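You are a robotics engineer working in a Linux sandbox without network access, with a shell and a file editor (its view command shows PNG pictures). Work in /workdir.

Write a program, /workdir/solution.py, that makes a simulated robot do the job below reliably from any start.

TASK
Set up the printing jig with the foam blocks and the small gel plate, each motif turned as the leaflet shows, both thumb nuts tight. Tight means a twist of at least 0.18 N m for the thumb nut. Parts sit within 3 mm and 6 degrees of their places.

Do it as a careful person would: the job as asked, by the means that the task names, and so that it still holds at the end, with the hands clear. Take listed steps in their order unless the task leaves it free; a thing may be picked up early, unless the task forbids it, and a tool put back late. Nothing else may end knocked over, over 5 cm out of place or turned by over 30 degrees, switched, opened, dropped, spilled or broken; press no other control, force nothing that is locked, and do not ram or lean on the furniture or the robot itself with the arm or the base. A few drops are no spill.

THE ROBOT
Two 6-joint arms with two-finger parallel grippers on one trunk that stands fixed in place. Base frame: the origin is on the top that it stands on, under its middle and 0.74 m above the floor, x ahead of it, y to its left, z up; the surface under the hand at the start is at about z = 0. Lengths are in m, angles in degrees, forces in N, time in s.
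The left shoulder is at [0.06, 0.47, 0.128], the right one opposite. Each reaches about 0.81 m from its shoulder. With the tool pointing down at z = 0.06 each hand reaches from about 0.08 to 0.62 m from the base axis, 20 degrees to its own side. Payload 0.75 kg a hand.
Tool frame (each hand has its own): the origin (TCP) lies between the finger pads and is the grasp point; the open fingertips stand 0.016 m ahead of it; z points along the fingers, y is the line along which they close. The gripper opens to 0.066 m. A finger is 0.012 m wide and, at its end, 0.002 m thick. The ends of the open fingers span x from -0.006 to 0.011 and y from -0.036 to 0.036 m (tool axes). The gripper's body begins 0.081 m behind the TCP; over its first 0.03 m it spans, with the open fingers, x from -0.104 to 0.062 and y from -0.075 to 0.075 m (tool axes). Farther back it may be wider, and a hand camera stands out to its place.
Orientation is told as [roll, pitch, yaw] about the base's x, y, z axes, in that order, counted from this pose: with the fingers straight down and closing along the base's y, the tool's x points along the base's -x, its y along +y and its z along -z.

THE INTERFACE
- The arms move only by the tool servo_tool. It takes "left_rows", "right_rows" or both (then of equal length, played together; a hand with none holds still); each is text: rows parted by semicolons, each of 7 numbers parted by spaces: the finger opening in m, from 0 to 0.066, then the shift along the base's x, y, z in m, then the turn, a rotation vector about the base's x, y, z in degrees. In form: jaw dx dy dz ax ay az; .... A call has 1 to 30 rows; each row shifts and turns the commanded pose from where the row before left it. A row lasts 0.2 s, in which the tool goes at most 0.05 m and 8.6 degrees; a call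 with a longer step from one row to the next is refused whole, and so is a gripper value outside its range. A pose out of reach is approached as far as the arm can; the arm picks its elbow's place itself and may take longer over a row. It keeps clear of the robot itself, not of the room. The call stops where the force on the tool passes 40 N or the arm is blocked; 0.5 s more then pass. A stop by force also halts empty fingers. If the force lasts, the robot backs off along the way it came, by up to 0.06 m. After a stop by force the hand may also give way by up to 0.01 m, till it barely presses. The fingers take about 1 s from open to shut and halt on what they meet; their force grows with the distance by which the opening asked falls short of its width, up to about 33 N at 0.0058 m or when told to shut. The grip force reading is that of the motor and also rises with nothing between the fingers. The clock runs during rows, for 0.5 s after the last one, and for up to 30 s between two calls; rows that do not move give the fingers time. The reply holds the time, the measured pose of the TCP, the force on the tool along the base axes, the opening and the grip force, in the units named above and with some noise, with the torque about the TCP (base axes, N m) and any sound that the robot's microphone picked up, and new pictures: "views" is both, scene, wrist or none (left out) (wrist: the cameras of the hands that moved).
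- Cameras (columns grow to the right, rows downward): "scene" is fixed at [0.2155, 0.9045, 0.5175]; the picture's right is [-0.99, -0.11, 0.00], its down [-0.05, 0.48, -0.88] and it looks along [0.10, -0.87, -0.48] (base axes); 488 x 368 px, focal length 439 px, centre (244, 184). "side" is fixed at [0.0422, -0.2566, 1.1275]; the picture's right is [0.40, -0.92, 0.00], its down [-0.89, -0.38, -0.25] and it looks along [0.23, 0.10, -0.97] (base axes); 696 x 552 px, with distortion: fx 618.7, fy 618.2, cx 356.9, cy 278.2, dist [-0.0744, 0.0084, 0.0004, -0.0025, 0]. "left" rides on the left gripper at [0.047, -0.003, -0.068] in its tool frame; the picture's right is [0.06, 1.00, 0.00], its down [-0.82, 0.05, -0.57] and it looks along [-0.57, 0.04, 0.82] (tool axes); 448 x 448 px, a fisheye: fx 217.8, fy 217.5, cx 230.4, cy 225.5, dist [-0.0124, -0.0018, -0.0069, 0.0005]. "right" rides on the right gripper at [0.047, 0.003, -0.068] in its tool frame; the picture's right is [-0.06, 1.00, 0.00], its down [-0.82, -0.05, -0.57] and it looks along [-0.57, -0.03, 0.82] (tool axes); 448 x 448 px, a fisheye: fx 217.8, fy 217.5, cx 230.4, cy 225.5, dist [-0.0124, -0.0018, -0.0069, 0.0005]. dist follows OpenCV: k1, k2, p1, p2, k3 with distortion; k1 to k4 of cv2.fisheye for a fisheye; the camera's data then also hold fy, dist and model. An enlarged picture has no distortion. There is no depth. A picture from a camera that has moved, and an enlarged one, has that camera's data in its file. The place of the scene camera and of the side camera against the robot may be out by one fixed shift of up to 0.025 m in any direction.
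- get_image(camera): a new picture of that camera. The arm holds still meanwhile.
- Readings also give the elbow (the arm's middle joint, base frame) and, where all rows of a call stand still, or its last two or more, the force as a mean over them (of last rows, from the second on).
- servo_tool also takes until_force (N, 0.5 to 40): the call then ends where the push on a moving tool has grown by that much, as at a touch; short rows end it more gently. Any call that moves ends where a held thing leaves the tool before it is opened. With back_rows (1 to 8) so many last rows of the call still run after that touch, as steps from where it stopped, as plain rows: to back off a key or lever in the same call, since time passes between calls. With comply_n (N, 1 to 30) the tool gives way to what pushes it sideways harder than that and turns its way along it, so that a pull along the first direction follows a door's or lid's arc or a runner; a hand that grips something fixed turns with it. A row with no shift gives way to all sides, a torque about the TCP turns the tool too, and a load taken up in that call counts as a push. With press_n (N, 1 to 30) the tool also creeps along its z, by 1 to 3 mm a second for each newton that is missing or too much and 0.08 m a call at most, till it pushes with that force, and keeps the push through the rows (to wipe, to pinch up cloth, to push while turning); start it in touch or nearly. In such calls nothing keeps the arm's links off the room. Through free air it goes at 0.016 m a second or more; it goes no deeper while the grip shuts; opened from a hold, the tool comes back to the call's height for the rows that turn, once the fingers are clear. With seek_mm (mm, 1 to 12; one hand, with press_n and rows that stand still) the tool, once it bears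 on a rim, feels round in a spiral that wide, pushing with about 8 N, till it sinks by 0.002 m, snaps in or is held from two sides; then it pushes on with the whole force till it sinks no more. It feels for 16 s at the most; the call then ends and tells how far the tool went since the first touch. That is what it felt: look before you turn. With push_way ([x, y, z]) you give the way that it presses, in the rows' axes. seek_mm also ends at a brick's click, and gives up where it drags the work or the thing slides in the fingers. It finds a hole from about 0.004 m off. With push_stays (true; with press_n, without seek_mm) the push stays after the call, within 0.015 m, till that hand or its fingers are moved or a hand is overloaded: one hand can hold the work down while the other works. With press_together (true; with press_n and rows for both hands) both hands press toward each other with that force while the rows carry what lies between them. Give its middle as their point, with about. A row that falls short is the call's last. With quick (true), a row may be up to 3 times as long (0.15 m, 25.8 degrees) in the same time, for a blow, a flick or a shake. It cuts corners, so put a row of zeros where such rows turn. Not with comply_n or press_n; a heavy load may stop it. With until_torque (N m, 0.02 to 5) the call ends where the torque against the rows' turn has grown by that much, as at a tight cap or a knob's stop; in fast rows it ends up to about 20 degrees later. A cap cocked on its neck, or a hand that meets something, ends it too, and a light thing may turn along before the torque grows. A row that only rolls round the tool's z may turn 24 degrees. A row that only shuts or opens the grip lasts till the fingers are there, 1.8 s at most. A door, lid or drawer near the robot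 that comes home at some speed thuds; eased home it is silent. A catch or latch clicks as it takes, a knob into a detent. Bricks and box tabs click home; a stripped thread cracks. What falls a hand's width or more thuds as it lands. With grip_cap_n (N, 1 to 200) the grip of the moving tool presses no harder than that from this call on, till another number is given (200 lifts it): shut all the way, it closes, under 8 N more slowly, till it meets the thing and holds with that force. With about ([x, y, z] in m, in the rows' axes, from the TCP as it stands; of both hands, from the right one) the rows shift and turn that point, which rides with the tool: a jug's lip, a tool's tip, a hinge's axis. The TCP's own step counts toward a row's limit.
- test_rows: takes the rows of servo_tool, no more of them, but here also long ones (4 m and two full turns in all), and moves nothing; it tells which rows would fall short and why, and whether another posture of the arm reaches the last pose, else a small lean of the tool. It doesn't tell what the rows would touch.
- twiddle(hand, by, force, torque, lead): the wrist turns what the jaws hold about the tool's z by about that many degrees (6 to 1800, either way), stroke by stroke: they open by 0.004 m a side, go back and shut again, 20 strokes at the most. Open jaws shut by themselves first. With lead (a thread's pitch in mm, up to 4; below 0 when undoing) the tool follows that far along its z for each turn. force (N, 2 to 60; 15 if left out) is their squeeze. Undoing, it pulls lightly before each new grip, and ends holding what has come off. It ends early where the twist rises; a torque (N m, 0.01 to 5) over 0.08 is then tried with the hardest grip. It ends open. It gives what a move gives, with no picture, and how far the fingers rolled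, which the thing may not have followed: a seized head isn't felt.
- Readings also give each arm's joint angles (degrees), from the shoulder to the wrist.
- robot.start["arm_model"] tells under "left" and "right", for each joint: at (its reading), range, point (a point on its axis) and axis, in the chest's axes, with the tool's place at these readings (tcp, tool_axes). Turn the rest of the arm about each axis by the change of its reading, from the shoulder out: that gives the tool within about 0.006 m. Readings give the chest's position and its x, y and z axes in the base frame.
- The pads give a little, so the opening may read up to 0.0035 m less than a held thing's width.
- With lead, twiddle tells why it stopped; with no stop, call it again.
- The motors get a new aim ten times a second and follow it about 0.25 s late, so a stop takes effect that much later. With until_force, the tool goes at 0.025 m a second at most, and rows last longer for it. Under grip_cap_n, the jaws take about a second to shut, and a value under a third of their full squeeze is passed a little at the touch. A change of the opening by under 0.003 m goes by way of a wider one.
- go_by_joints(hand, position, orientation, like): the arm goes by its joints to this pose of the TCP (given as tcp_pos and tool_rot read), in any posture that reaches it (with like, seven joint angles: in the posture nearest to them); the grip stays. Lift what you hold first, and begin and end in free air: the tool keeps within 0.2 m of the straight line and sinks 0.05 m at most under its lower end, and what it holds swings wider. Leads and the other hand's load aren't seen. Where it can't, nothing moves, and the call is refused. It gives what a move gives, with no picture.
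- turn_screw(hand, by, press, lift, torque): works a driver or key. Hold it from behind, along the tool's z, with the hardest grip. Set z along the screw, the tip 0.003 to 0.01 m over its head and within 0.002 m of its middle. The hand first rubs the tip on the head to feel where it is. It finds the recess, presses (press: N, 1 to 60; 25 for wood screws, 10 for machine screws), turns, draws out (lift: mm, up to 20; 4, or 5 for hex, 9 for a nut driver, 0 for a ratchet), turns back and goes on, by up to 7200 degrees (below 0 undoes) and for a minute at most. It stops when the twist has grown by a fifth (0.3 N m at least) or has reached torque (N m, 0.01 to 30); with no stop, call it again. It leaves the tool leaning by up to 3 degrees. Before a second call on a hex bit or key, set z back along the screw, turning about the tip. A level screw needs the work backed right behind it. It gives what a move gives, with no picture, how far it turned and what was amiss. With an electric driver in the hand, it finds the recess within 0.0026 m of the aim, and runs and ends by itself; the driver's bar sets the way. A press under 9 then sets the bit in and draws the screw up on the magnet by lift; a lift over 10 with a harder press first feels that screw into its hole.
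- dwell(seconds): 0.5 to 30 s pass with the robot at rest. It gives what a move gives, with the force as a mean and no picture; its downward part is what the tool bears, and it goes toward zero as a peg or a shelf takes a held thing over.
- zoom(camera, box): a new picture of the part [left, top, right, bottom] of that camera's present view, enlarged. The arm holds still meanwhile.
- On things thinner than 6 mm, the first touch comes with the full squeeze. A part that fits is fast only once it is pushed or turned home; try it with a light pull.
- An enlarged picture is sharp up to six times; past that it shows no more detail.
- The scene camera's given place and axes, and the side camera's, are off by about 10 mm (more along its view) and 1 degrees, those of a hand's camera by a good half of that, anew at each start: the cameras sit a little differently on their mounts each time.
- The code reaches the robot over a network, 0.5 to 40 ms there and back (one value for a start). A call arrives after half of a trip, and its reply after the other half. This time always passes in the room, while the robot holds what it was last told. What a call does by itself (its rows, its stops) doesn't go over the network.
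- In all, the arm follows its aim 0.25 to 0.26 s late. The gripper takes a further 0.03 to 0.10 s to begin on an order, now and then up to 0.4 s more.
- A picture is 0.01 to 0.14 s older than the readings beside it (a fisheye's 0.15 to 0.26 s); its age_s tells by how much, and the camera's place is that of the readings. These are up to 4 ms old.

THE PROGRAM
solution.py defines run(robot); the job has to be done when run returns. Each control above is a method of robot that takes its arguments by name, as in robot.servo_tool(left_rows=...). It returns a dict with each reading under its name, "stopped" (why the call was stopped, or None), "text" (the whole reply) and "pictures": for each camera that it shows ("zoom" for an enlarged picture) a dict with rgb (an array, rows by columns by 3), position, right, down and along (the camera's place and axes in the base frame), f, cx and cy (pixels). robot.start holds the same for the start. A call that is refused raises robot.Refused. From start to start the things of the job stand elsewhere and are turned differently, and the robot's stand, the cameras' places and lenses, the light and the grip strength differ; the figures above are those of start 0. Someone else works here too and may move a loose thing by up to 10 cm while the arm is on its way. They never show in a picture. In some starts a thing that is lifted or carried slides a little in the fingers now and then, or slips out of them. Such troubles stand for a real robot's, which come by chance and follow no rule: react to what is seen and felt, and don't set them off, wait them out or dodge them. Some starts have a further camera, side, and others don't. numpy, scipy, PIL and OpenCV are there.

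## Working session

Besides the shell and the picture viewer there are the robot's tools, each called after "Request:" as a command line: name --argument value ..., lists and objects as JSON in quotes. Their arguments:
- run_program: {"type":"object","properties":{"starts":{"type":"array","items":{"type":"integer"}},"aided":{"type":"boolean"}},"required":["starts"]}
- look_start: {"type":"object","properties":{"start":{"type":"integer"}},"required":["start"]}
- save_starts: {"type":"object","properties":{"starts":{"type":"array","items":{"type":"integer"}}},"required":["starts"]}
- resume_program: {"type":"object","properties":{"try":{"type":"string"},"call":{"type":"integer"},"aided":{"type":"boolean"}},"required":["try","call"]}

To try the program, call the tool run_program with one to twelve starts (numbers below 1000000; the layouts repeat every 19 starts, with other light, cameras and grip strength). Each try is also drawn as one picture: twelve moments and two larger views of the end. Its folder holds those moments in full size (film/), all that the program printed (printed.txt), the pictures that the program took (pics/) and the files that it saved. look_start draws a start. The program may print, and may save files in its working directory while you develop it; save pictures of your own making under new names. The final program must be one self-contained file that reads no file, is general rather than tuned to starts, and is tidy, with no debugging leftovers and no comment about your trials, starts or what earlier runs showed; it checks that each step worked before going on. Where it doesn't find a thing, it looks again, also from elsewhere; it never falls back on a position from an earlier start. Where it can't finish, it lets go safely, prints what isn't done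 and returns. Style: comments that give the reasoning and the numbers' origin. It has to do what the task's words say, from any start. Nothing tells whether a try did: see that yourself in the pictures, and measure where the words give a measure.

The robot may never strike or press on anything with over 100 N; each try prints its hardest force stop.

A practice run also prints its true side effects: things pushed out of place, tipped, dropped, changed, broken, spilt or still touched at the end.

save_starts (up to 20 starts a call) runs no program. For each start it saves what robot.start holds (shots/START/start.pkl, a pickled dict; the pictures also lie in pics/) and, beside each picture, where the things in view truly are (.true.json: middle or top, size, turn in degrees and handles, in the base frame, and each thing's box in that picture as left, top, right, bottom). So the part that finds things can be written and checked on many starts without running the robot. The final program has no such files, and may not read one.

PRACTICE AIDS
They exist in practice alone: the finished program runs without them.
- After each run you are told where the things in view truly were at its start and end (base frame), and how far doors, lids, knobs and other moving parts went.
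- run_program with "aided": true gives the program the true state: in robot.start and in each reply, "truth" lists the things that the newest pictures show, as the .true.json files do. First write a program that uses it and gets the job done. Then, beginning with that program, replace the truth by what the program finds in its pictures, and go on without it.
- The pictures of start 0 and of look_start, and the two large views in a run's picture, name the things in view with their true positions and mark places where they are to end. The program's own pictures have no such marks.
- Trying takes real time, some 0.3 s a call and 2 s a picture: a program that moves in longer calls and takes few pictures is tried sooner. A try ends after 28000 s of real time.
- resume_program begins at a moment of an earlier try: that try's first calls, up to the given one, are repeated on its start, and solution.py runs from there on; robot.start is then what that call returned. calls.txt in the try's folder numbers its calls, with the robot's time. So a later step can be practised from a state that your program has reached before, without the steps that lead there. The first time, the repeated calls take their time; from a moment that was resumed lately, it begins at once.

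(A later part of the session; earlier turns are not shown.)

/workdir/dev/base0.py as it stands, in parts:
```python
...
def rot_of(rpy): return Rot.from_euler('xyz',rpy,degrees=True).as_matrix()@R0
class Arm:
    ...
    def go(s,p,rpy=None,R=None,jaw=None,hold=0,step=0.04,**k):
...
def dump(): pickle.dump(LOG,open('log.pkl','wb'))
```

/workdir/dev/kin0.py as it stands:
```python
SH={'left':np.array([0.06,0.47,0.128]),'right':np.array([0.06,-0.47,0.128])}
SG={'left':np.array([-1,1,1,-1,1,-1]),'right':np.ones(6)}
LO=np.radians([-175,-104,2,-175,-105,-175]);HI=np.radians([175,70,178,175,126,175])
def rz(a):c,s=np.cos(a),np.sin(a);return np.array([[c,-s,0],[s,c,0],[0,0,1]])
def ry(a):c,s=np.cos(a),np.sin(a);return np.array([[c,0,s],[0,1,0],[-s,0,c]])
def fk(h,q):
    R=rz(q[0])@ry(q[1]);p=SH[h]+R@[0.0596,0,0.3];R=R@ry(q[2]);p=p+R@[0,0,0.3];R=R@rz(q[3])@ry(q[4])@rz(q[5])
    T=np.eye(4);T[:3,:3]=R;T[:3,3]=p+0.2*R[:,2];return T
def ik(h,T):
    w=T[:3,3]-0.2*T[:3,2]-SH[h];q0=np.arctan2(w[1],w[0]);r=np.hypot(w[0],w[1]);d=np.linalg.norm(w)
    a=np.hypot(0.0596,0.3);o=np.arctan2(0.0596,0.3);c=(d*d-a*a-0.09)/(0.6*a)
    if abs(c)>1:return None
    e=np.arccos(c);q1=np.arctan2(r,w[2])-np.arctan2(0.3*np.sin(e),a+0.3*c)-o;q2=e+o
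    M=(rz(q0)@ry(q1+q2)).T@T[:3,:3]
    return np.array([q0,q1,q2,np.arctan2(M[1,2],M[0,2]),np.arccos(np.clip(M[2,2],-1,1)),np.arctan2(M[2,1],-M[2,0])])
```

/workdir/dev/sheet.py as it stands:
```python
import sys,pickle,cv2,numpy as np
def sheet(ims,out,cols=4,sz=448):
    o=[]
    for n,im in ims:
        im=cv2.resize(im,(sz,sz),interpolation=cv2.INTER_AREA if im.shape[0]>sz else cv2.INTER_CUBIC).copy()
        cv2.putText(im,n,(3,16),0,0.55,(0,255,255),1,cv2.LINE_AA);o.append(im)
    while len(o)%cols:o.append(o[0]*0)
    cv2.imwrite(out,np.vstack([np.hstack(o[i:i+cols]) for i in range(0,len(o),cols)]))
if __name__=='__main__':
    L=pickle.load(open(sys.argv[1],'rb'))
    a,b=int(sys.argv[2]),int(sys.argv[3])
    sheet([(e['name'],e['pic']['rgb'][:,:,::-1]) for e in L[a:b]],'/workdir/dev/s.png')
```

```bash
cd /workdir; python3 - <<'E'
import pickle,numpy as np,sys
np.set_printoptions(suppress=True,precision=2,linewidth=190)
d=pickle.load(open('runs/006_start6/data.pkl','rb'))
a=[e for e in d if e[0]=='left'];b=[e for e in d if e[0]=='right']
for e,f in zip(a,b): print(np.degrees(e[2][0]-a[0][2][0]).round(2),np.degrees(e[3]-e[2]),np.degrees(f[3]-f[2]))
sys.path.insert(0,'dev')
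from sheet import sheet
L=pickle.load(open('runs/006_start0/log.pkl','rb'))
D={e['name']:e['pic']['rgb'][:,:,::-1] for e in L}
sheet([(n,D[n]) for n in 'gel heart bar nutE0 nutE1 nutE2 nut0 nut1 stud0 stud1 jig1 frame3 frame4 gelS heartS barS'.split()],'dev/s.png')
E
```

```text
0.0 [-0.11 -0.77  1.87  0.24 -0.89  0.17] [ 0.16 -0.87  1.56 -0.19 -0.56  0.17]
0.12 [-0.24 -0.87  1.57  0.12 -1.02 -0.15] [ 0.05 -0.98  1.31 -0.17 -0.8   0.26]
0.24 [-0.37 -0.83  1.55  0.18 -1.08 -0.38] [-0.05 -0.93  1.11 -0.18 -0.79 -0.03]
0.36 [-0.41 -0.44  1.04  0.27 -0.34 -0.72] [-0.17 -1.05  0.99 -0.14 -0.78  0.04]
0.48 [-0.44 -0.51  0.78  0.21 -0.69 -0.44] [-0.14 -1.    1.02 -0.42 -0.71 -0.12]
0.6 [-0.22 -0.53  0.79 -0.06 -0.53 -0.5 ] [-0.19 -0.81  0.65 -0.33 -0.42  0.01]
0.72 [-0.32 -0.62  1.04  0.06 -0.88 -0.41] [-0.29 -0.91  0.78 -0.32 -0.6  -0.11]
0.84 [-0.35 -0.8   1.2   0.11 -1.02 -0.24] [-0.33 -0.97  1.21 -0.31 -0.68 -0.18]
0.96 [-0.31 -0.78  1.18  0.16 -0.94 -0.3 ] [-0.37 -1.    1.06 -0.3  -0.44 -0.34]
1.08 [-0.4  -0.68  1.01  0.23 -0.58 -0.57] [-0.34 -0.94  0.89 -0.24 -0.5  -0.05]
1.2 [-0.23 -0.58  0.79  0.01 -0.57 -0.16] [-0.33 -1.2   1.21 -0.22 -0.95 -0.26]
1.08 [-0.11 -0.5   1.17  0.32 -0.72  0.11] [-0.21 -0.83  1.34 -0.14 -0.58  0.04]
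0.96 [ 0.06 -0.35  1.35  0.08 -0.66  0.3 ] [-0.08 -0.6   1.49 -0.16 -0.57  0.28]
0.84 [ 0.14 -0.15  1.26  0.38 -0.24  0.27] [ 0.03 -0.47  1.49 -0.14 -0.63  0.42]
0.72 [ 0.24  0.01  1.31  0.19 -0.56  0.47] [ 0.16 -0.46  1.68 -0.12 -0.75  0.57]
0.6 [ 0.23  0.15  1.44  0.32 -0.56  0.23] [ 0.24 -0.18  1.44 -0.07 -0.37  0.47]
0.48 [ 0.22  0.38  1.53  0.44 -0.7   0.4 ] [ 0.39 -0.05  1.28 -0.05 -0.27  0.33]
0.36 [ 0.05  0.41  1.66  0.61 -0.73  0.01] [ 0.47  0.05  1.44 -0.13 -0.87  0.54]
0.24 [ 0.15  0.52  1.78  0.3  -0.52  0.24] [ 0.41  0.22  1.3  -0.06 -0.25  0.68]
0.12 [ 0.22  0.66  1.34  0.26 -0.31  0.11] [ 0.44  0.28  1.28  0.05 -0.18  0.32]
0.0 [ 0.17  0.93  1.24  0.34 -0.4   0.35] [ 0.32  0.51  1.29  0.15 -0.23  0.5 ]
-0.12 [ 0.18  0.97  1.26  0.36 -0.47  0.16] [ 0.43  0.51  1.43 -0.09 -0.59  0.73]
-0.24 [ 0.15  1.04  1.13  0.45 -0.32  0.42] [ 0.4   0.6   1.61  0.03 -0.31  0.51]
-0.36 [ 0.12  1.04  1.09  0.63 -0.25  0.18] [ 0.37  0.45  1.75  0.07 -0.62  0.67]
-0.48 [ 0.12  0.94  1.02  0.35 -0.26  0.39] [ 0.46  0.64  1.56 -0.18 -0.42  0.48]
-0.6 [ 0.2   1.07  1.04  0.37 -0.29  0.17] [ 0.37  0.54  1.6   0.07 -0.79  0.56]
-0.72 [0.17 1.25 0.61 0.48 0.02 0.43] [ 0.29  0.63  1.3   0.24 -0.49  0.54]
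-0.84 [ 0.09  1.25  0.82  0.61 -0.13  0.15] [ 0.4   0.78  0.91  0.12 -0.6   0.33]
-0.96 [ 0.22  1.22  0.77  0.34 -0.12 -0.02] [ 0.46  0.8   0.97 -0.06 -0.2   0.59]
-1.08 [ 0.12  1.35  0.7   0.5  -0.02  0.18] [ 0.45  0.81  1.02 -0.11 -0.35  0.36]
-1.2 [ 0.1   1.29  0.47  0.36 -0.21  0.26] [0.38 1.   1.02 0.13 0.05 0.46]
-1.08 [ 0.01  0.96  0.48  0.32 -0.44  0.08] [ 0.26  0.59  1.2  -0.07 -0.9   0.15]
-0.96 [-0.16  0.82  0.64  0.35 -0.27 -0.29] [ 0.15  0.38  1.1  -0.11 -0.73 -0.14]
-0.84 [-0.26  0.67  0.57  0.03 -0.46 -0.27] [ 0.04  0.26  0.84 -0.14 -0.68 -0.35]
-0.72 [-0.34  0.54  0.33  0.36 -0.17 -0.58] [-0.13  0.08  0.72 -0.22 -0.64 -0.4 ]
-0.6 [-0.39  0.31  0.56  0.12 -0.63 -0.3 ] [-0.24 -0.01  0.44 -0.01 -0.45 -0.21]
-0.48 [-0.4   0.19  0.96  0.02 -0.76 -0.6 ] [-0.15 -0.18  0.77 -0.26 -0.4  -0.28]
-0.36 [-0.44  0.04  0.98  0.3  -0.79 -0.35] [-0.29 -0.42  1.13 -0.06 -0.85 -0.21]
-0.24 [-0.44 -0.1   0.85  0.28 -0.87 -0.66] [-0.15 -0.47  0.76 -0.36 -0.5  -0.35]
-0.12 [-0.38 -0.31  0.92  0.22 -0.72 -0.39] [-0.27 -0.59  0.85 -0.38 -0.24 -0.15]
0.0 [-0.49 -0.44  1.04  0.26 -0.75 -0.71] [-0.28 -0.73  1.22 -0.42 -0.97 -0.25]
0.12 [-0.38 -0.6   0.88  0.16 -0.73 -0.29] [-0.29 -0.91  1.15 -0.41 -0.5  -0.46]
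0.24 [-0.38 -0.66  1.07  0.12 -0.85 -0.49] [-0.35 -0.89  1.14 -0.29 -0.47 -0.04]
0.36 [-0.42 -0.86  1.3   0.09 -0.88 -0.72] [-0.37 -0.91  0.89 -0.3  -0.34 -0.25]
0.48 [-0.47 -0.71  1.13  0.37 -0.58 -0.39] [-0.38 -1.02  1.07 -0.35 -0.69 -0.47]
```

View /workdir/dev/s.png

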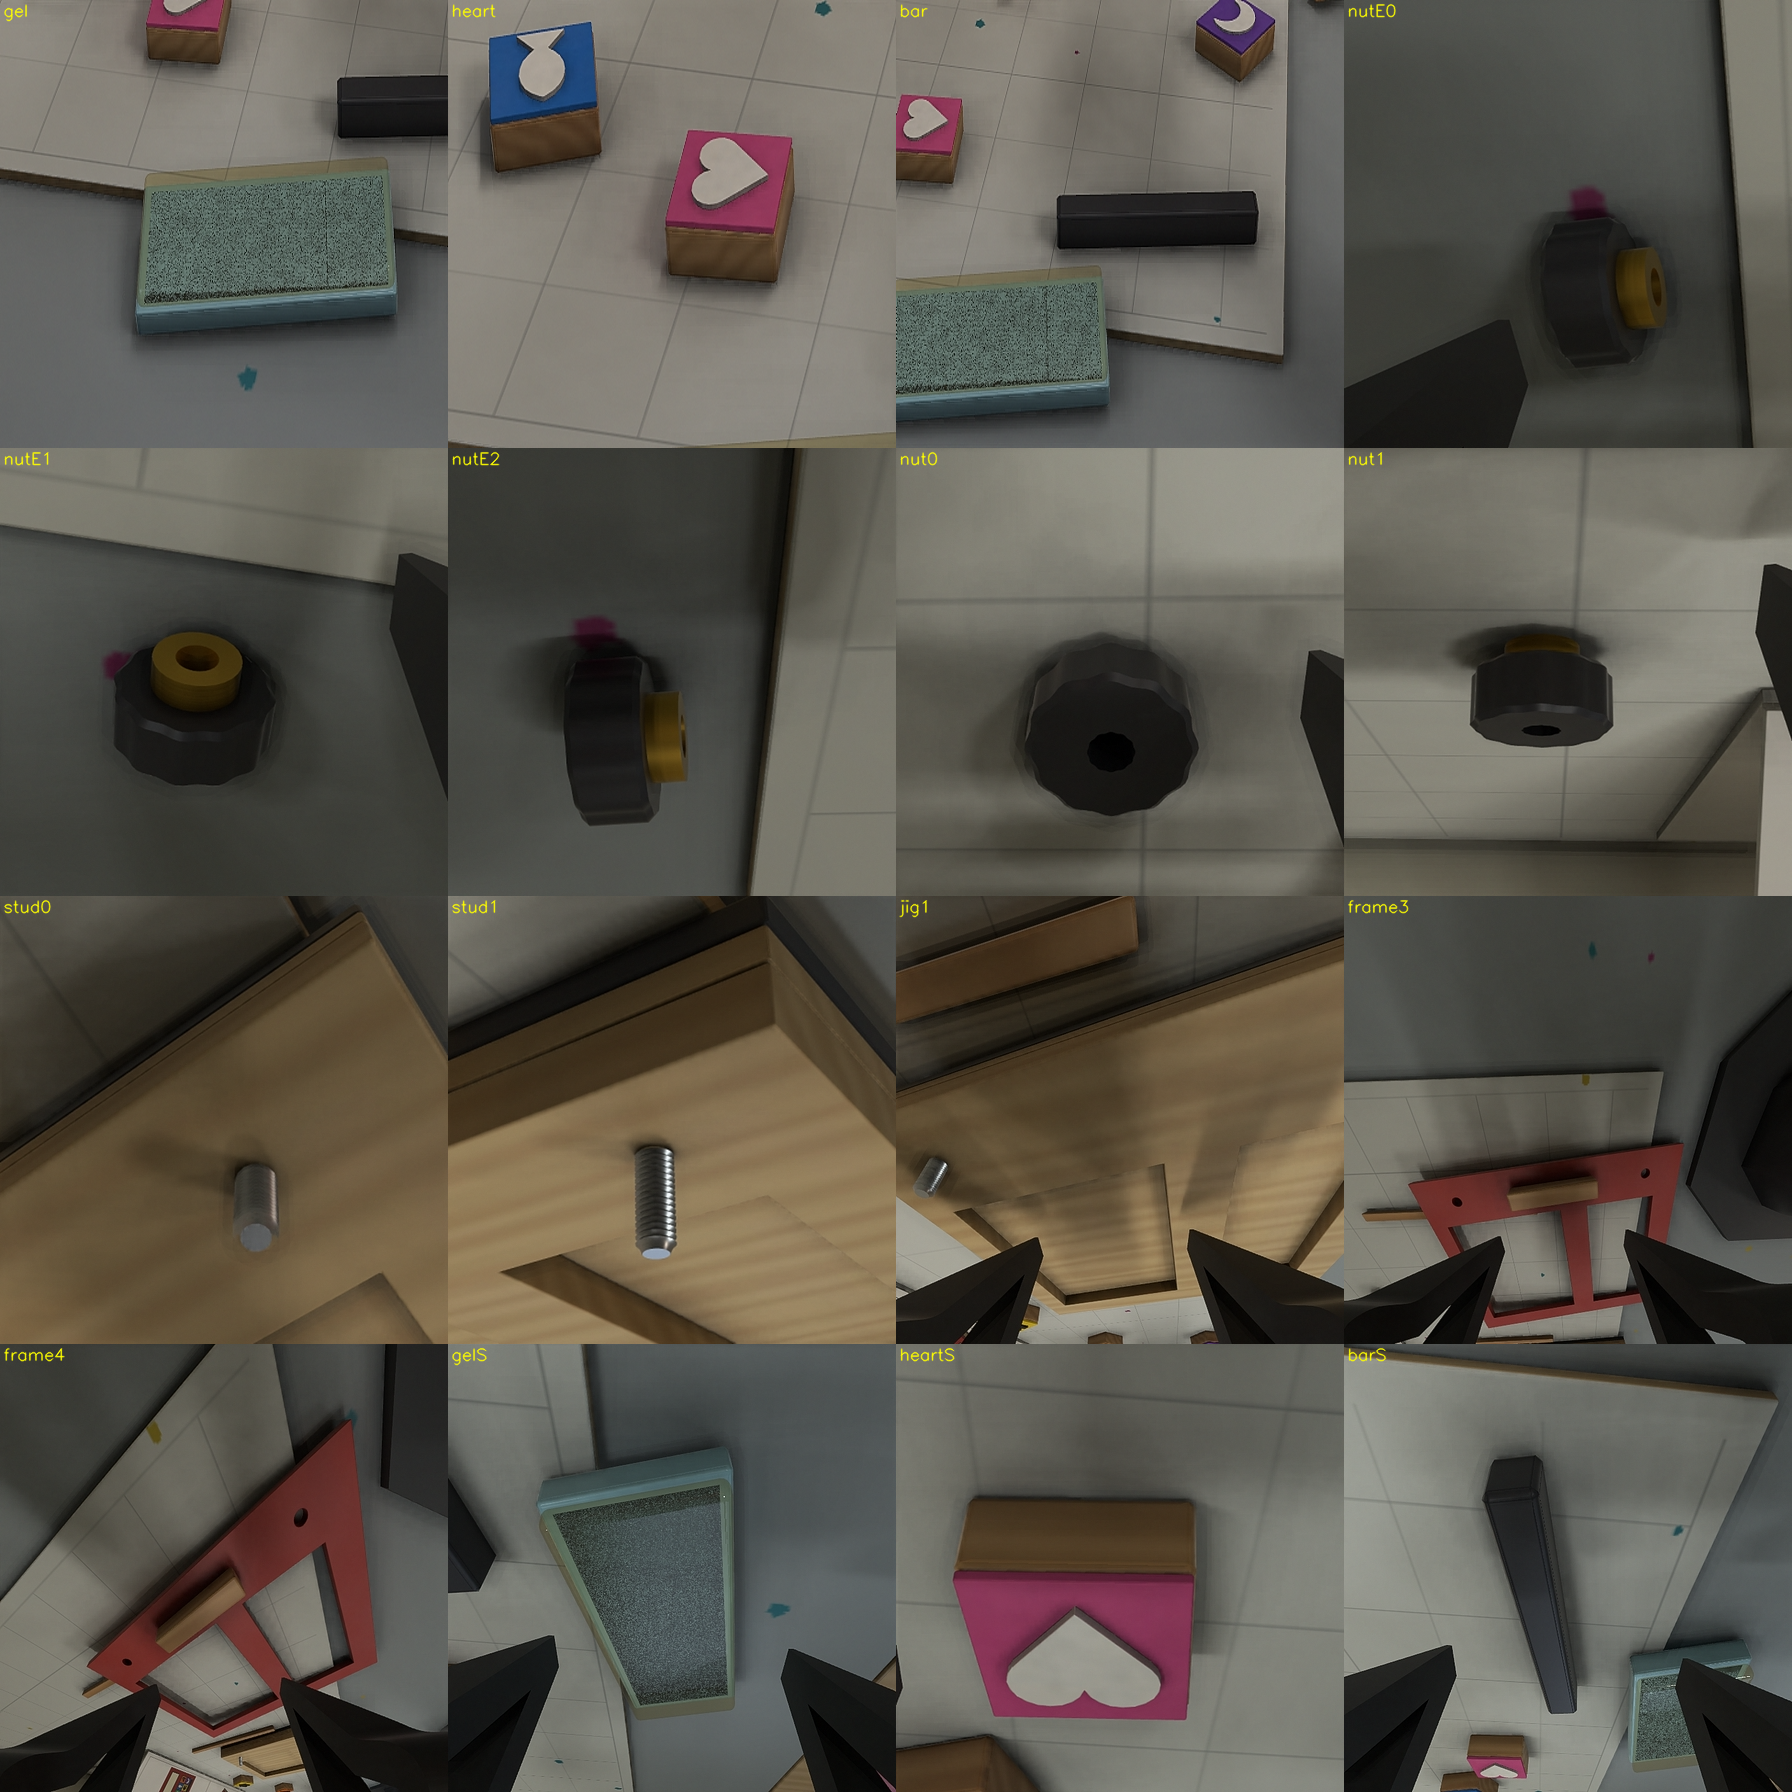

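```bash
cd /workdir
cat dev/base0.py dev/kin0.py > solution.py; cat >> solution.py <<'E'
def Tof(R,p):
    T=np.eye(4);T[:3,:3]=R;T[:3,3]=p;return T
def run(robot):
    arms={h:Arm(robot,h) for h in('left','right')}
    h='right';a=arms[h];arms['left'].go([.25,.4,.25],[0,0,0])
    data=[]
    def meas(): return ik(h,Tof(rot_of(a.r[h+'_tool_rot']),a.r[h+'_tcp_pos']))
    def path(qs,tag):
        rows=[]
        for q in qs:
            T=fk(h,q);d=T[:3,3]-a.p;w=Rot.from_matrix(T[:3,:3]@a.R.T).as_rotvec(degrees=True)
            rows.append('0.066 %.6f %.6f %.6f %.4f %.4f %.4f'%(*d,*w));a.p=T[:3,3];a.R=T[:3,:3]
        a.r=robot.servo_tool(right_rows=';'.join(rows))
        data.append((tag,qs[-1],meas(),a.r[h+'_ft_force'],a.r['clock'],a.r[h+'_tcp_pos'],a.r[h+'_joint angles']))
    a.go([.33,-0.05,.1],[0,0,0],hold=2);q0=ik(h,Tof(a.R,a.p));E=np.eye(6)*np.pi/180
    y=robot.start['left_tcp_pos'][1]
    if abs(y-0.1533)<0.002:
        for i in range(6): path([q0],'zero')
        for k in range(24): path([q0+E[0]*0.04*k]*2,'j0')
        q0=q0+E[0]*0.04*23
        for k in range(6): path([q0+E[1]*0.25*k],'j1')
        for k in range(20): path([q0+E[1]*(1.25+0.04*k)]*2,'j1')
        q0=q0+E[1]*2.0
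        for k in range(20): path([q0-E[2]*(0.06*k)]*2,'j2')
    elif abs(y-0.1601)<0.002:
        rs=np.random.RandomState(0);w=np.radians([.33,.9,.35,.25,.3,.4])
        for i in range(12):
            path([q0+w*rs.randn(6)*1.5]*2,'away')
            path([q0+w*s for s in (2,2,-1.8,-1.8,1.5,1.5,-1.3,-1.3,1.1,1.1,-.9,-.9,.7,.7,-.5,-.5,0,0)],'dither')
    else:
        w=np.radians([.33,.9,.35,.25,.3,.4])
        for j in (0,1,2):
            b=meas()-q0;q0=q0+(b-np.radians([0,0,1.1,0,-.5,0]))*0
            path([q0+E[j]*2]*3+[q0-E[j]*2]*3+[q0+w*np.eye(6)[j]*0.0]*2,'reset')
            for amp in (0.2,0.2,0.3,0.3,0.4,0.4,0.5,0.5,0.6,0.6,0.8,0.8,1,1):
                path([q0+E[j]*amp,q0,q0],'p%d_%g'%(j,amp))
    pickle.dump(data,open('data.pkl','wb'))
E
```

```text
(no output)
```

Request:
run_program --starts '[5,6]'

```text
start 5: the program ran to its end; ended at 64 s after 26 calls; force stops 0; side effects: none; picture: runs/007_start5/film.png
truly, at the start (base frame, m): printing jig middle [0.364, -0.048, 0.025], turned -90.0 degrees; pink heart block middle [0.355, 0.484, 0.011], turned 107.0 degrees; green tree block middle [0.222, 0.059, 0.017], turned -144.0 degrees; yellow house block middle [0.275, 0.244, 0.017], turned 175.0 degrees; blue fish block middle [0.496, 0.216, 0.017], turned 160.0 degrees; purple moon block middle [0.419, 0.174, 0.017], turned 143.0 degrees; orange boat block middle [0.51, 0.315, 0.017], turned -128.0 degrees; black lock bar middle [0.383, 0.367, 0.016], turned -93.0 degrees; small gel plate middle [0.383, 0.29, 0.017], turned -87.0 degrees; red paper frame middle [0.249, -0.306, 0.023], turned 109.0 degrees; thumb nut middle [0.492, -0.269, 0.014], turned -56.0 degrees; thumb nut middle [0.359, -0.501, 0.014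], turned 160.0 degrees; white work board middle [0.473, -0.048, 0.007], turned -90.0 degrees; leaflet middle [0.622, -0.048, 0.139], turned -90.0 degrees
truly, at the end (base frame, m): printing jig middle [0.364, -0.048, 0.025], turned -90.0 degrees; pink heart block middle [0.355, 0.484, 0.011], turned 107.0 degrees; green tree block middle [0.222, 0.059, 0.017], turned -144.0 degrees; yellow house block middle [0.275, 0.244, 0.017], turned 175.0 degrees; blue fish block middle [0.496, 0.216, 0.017], turned 160.0 degrees; purple moon block middle [0.419, 0.174, 0.017], turned 143.0 degrees; orange boat block middle [0.51, 0.315, 0.017], turned -128.0 degrees; black lock bar middle [0.383, 0.367, 0.016], turned -93.0 degrees; small gel plate middle [0.383, 0.29, 0.017], turned -87.0 degrees; red paper frame middle [0.249, -0.306, 0.023], turned 109.0 degrees; thumb nut middle [0.492, -0.269, 0.014], turned -56.0 degrees; thumb nut middle [0.359, -0.501, 0.014], turned 160.0 degrees; white work board middle [0.473, -0.048, 0.007], turned -90.0 degrees; leaflet middle [0.622, -0.048, 0.139], turned -90.0 degrees; folded teal t-shirt middle [0.292, 0.686, 0.03], turned -89.0 degrees; folded teal t-shirt middle [0.298, 0.692, 0.01], turned -91.0 degrees

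start 6: the program ran to its end; ended at 70 s after 78 calls; force stops 0; side effects: none; picture: runs/007_start6/film.png
truly, at the start (base frame, m): printing jig middle [0.364, -0.048, 0.025], turned -90.0 degrees; pink heart block middle [0.42, 0.463, 0.011], turned -64.0 degrees; green tree block middle [0.321, 0.276, 0.017], turned 178.0 degrees; yellow house block middle [0.241, 0.274, 0.017], turned 31.0 degrees; blue fish block middle [0.218, 0.029, 0.017], turned 28.0 degrees; purple moon block middle [0.223, 0.185, 0.017], turned -115.0 degrees; orange boat block middle [0.365, 0.199, 0.017], turned -72.0 degrees; black lock bar middle [0.275, 0.379, 0.016], turned -111.0 degrees; small gel plate middle [0.514, 0.307, 0.017], turned -71.0 degrees; red paper frame middle [0.384, -0.31, 0.027], turned -90.0 degrees; thumb nut middle [0.515, -0.468, 0.014], turned 144.0 degrees; thumb nut middle [0.276, -0.449, 0.014], turned -122.0 degrees; white work board middle [0.473, -0.048, 0.007], turned -90.0 degrees; leaflet middle [0.622, -0.048, 0.139], turned -90.0 degrees
truly, at the end (base frame, m): printing jig middle [0.364, -0.048, 0.025], turned -90.0 degrees; pink heart block middle [0.42, 0.463, 0.011], turned -64.0 degrees; green tree block middle [0.321, 0.276, 0.017], turned 178.0 degrees; yellow house block middle [0.241, 0.274, 0.017], turned 31.0 degrees; blue fish block middle [0.218, 0.029, 0.017], turned 28.0 degrees; purple moon block middle [0.223, 0.185, 0.017], turned -115.0 degrees; orange boat block middle [0.365, 0.199, 0.017], turned -72.0 degrees; black lock bar middle [0.275, 0.379, 0.016], turned -111.0 degrees; small gel plate middle [0.514, 0.307, 0.017], turned -71.0 degrees; red paper frame middle [0.384, -0.31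, 0.027], turned -90.0 degrees; thumb nut middle [0.515, -0.468, 0.014], turned 144.0 degrees; thumb nut middle [0.276, -0.449, 0.014], turned -122.0 degrees; white work board middle [0.473, -0.048, 0.007], turned -90.0 degrees; leaflet middle [0.622, -0.048, 0.139], turned -90.0 degrees; folded teal t-shirt middle [0.292, 0.686, 0.03], turned -89.0 degrees; folded teal t-shirt middle [0.298, 0.692, 0.01], turned -91.0 degrees
```

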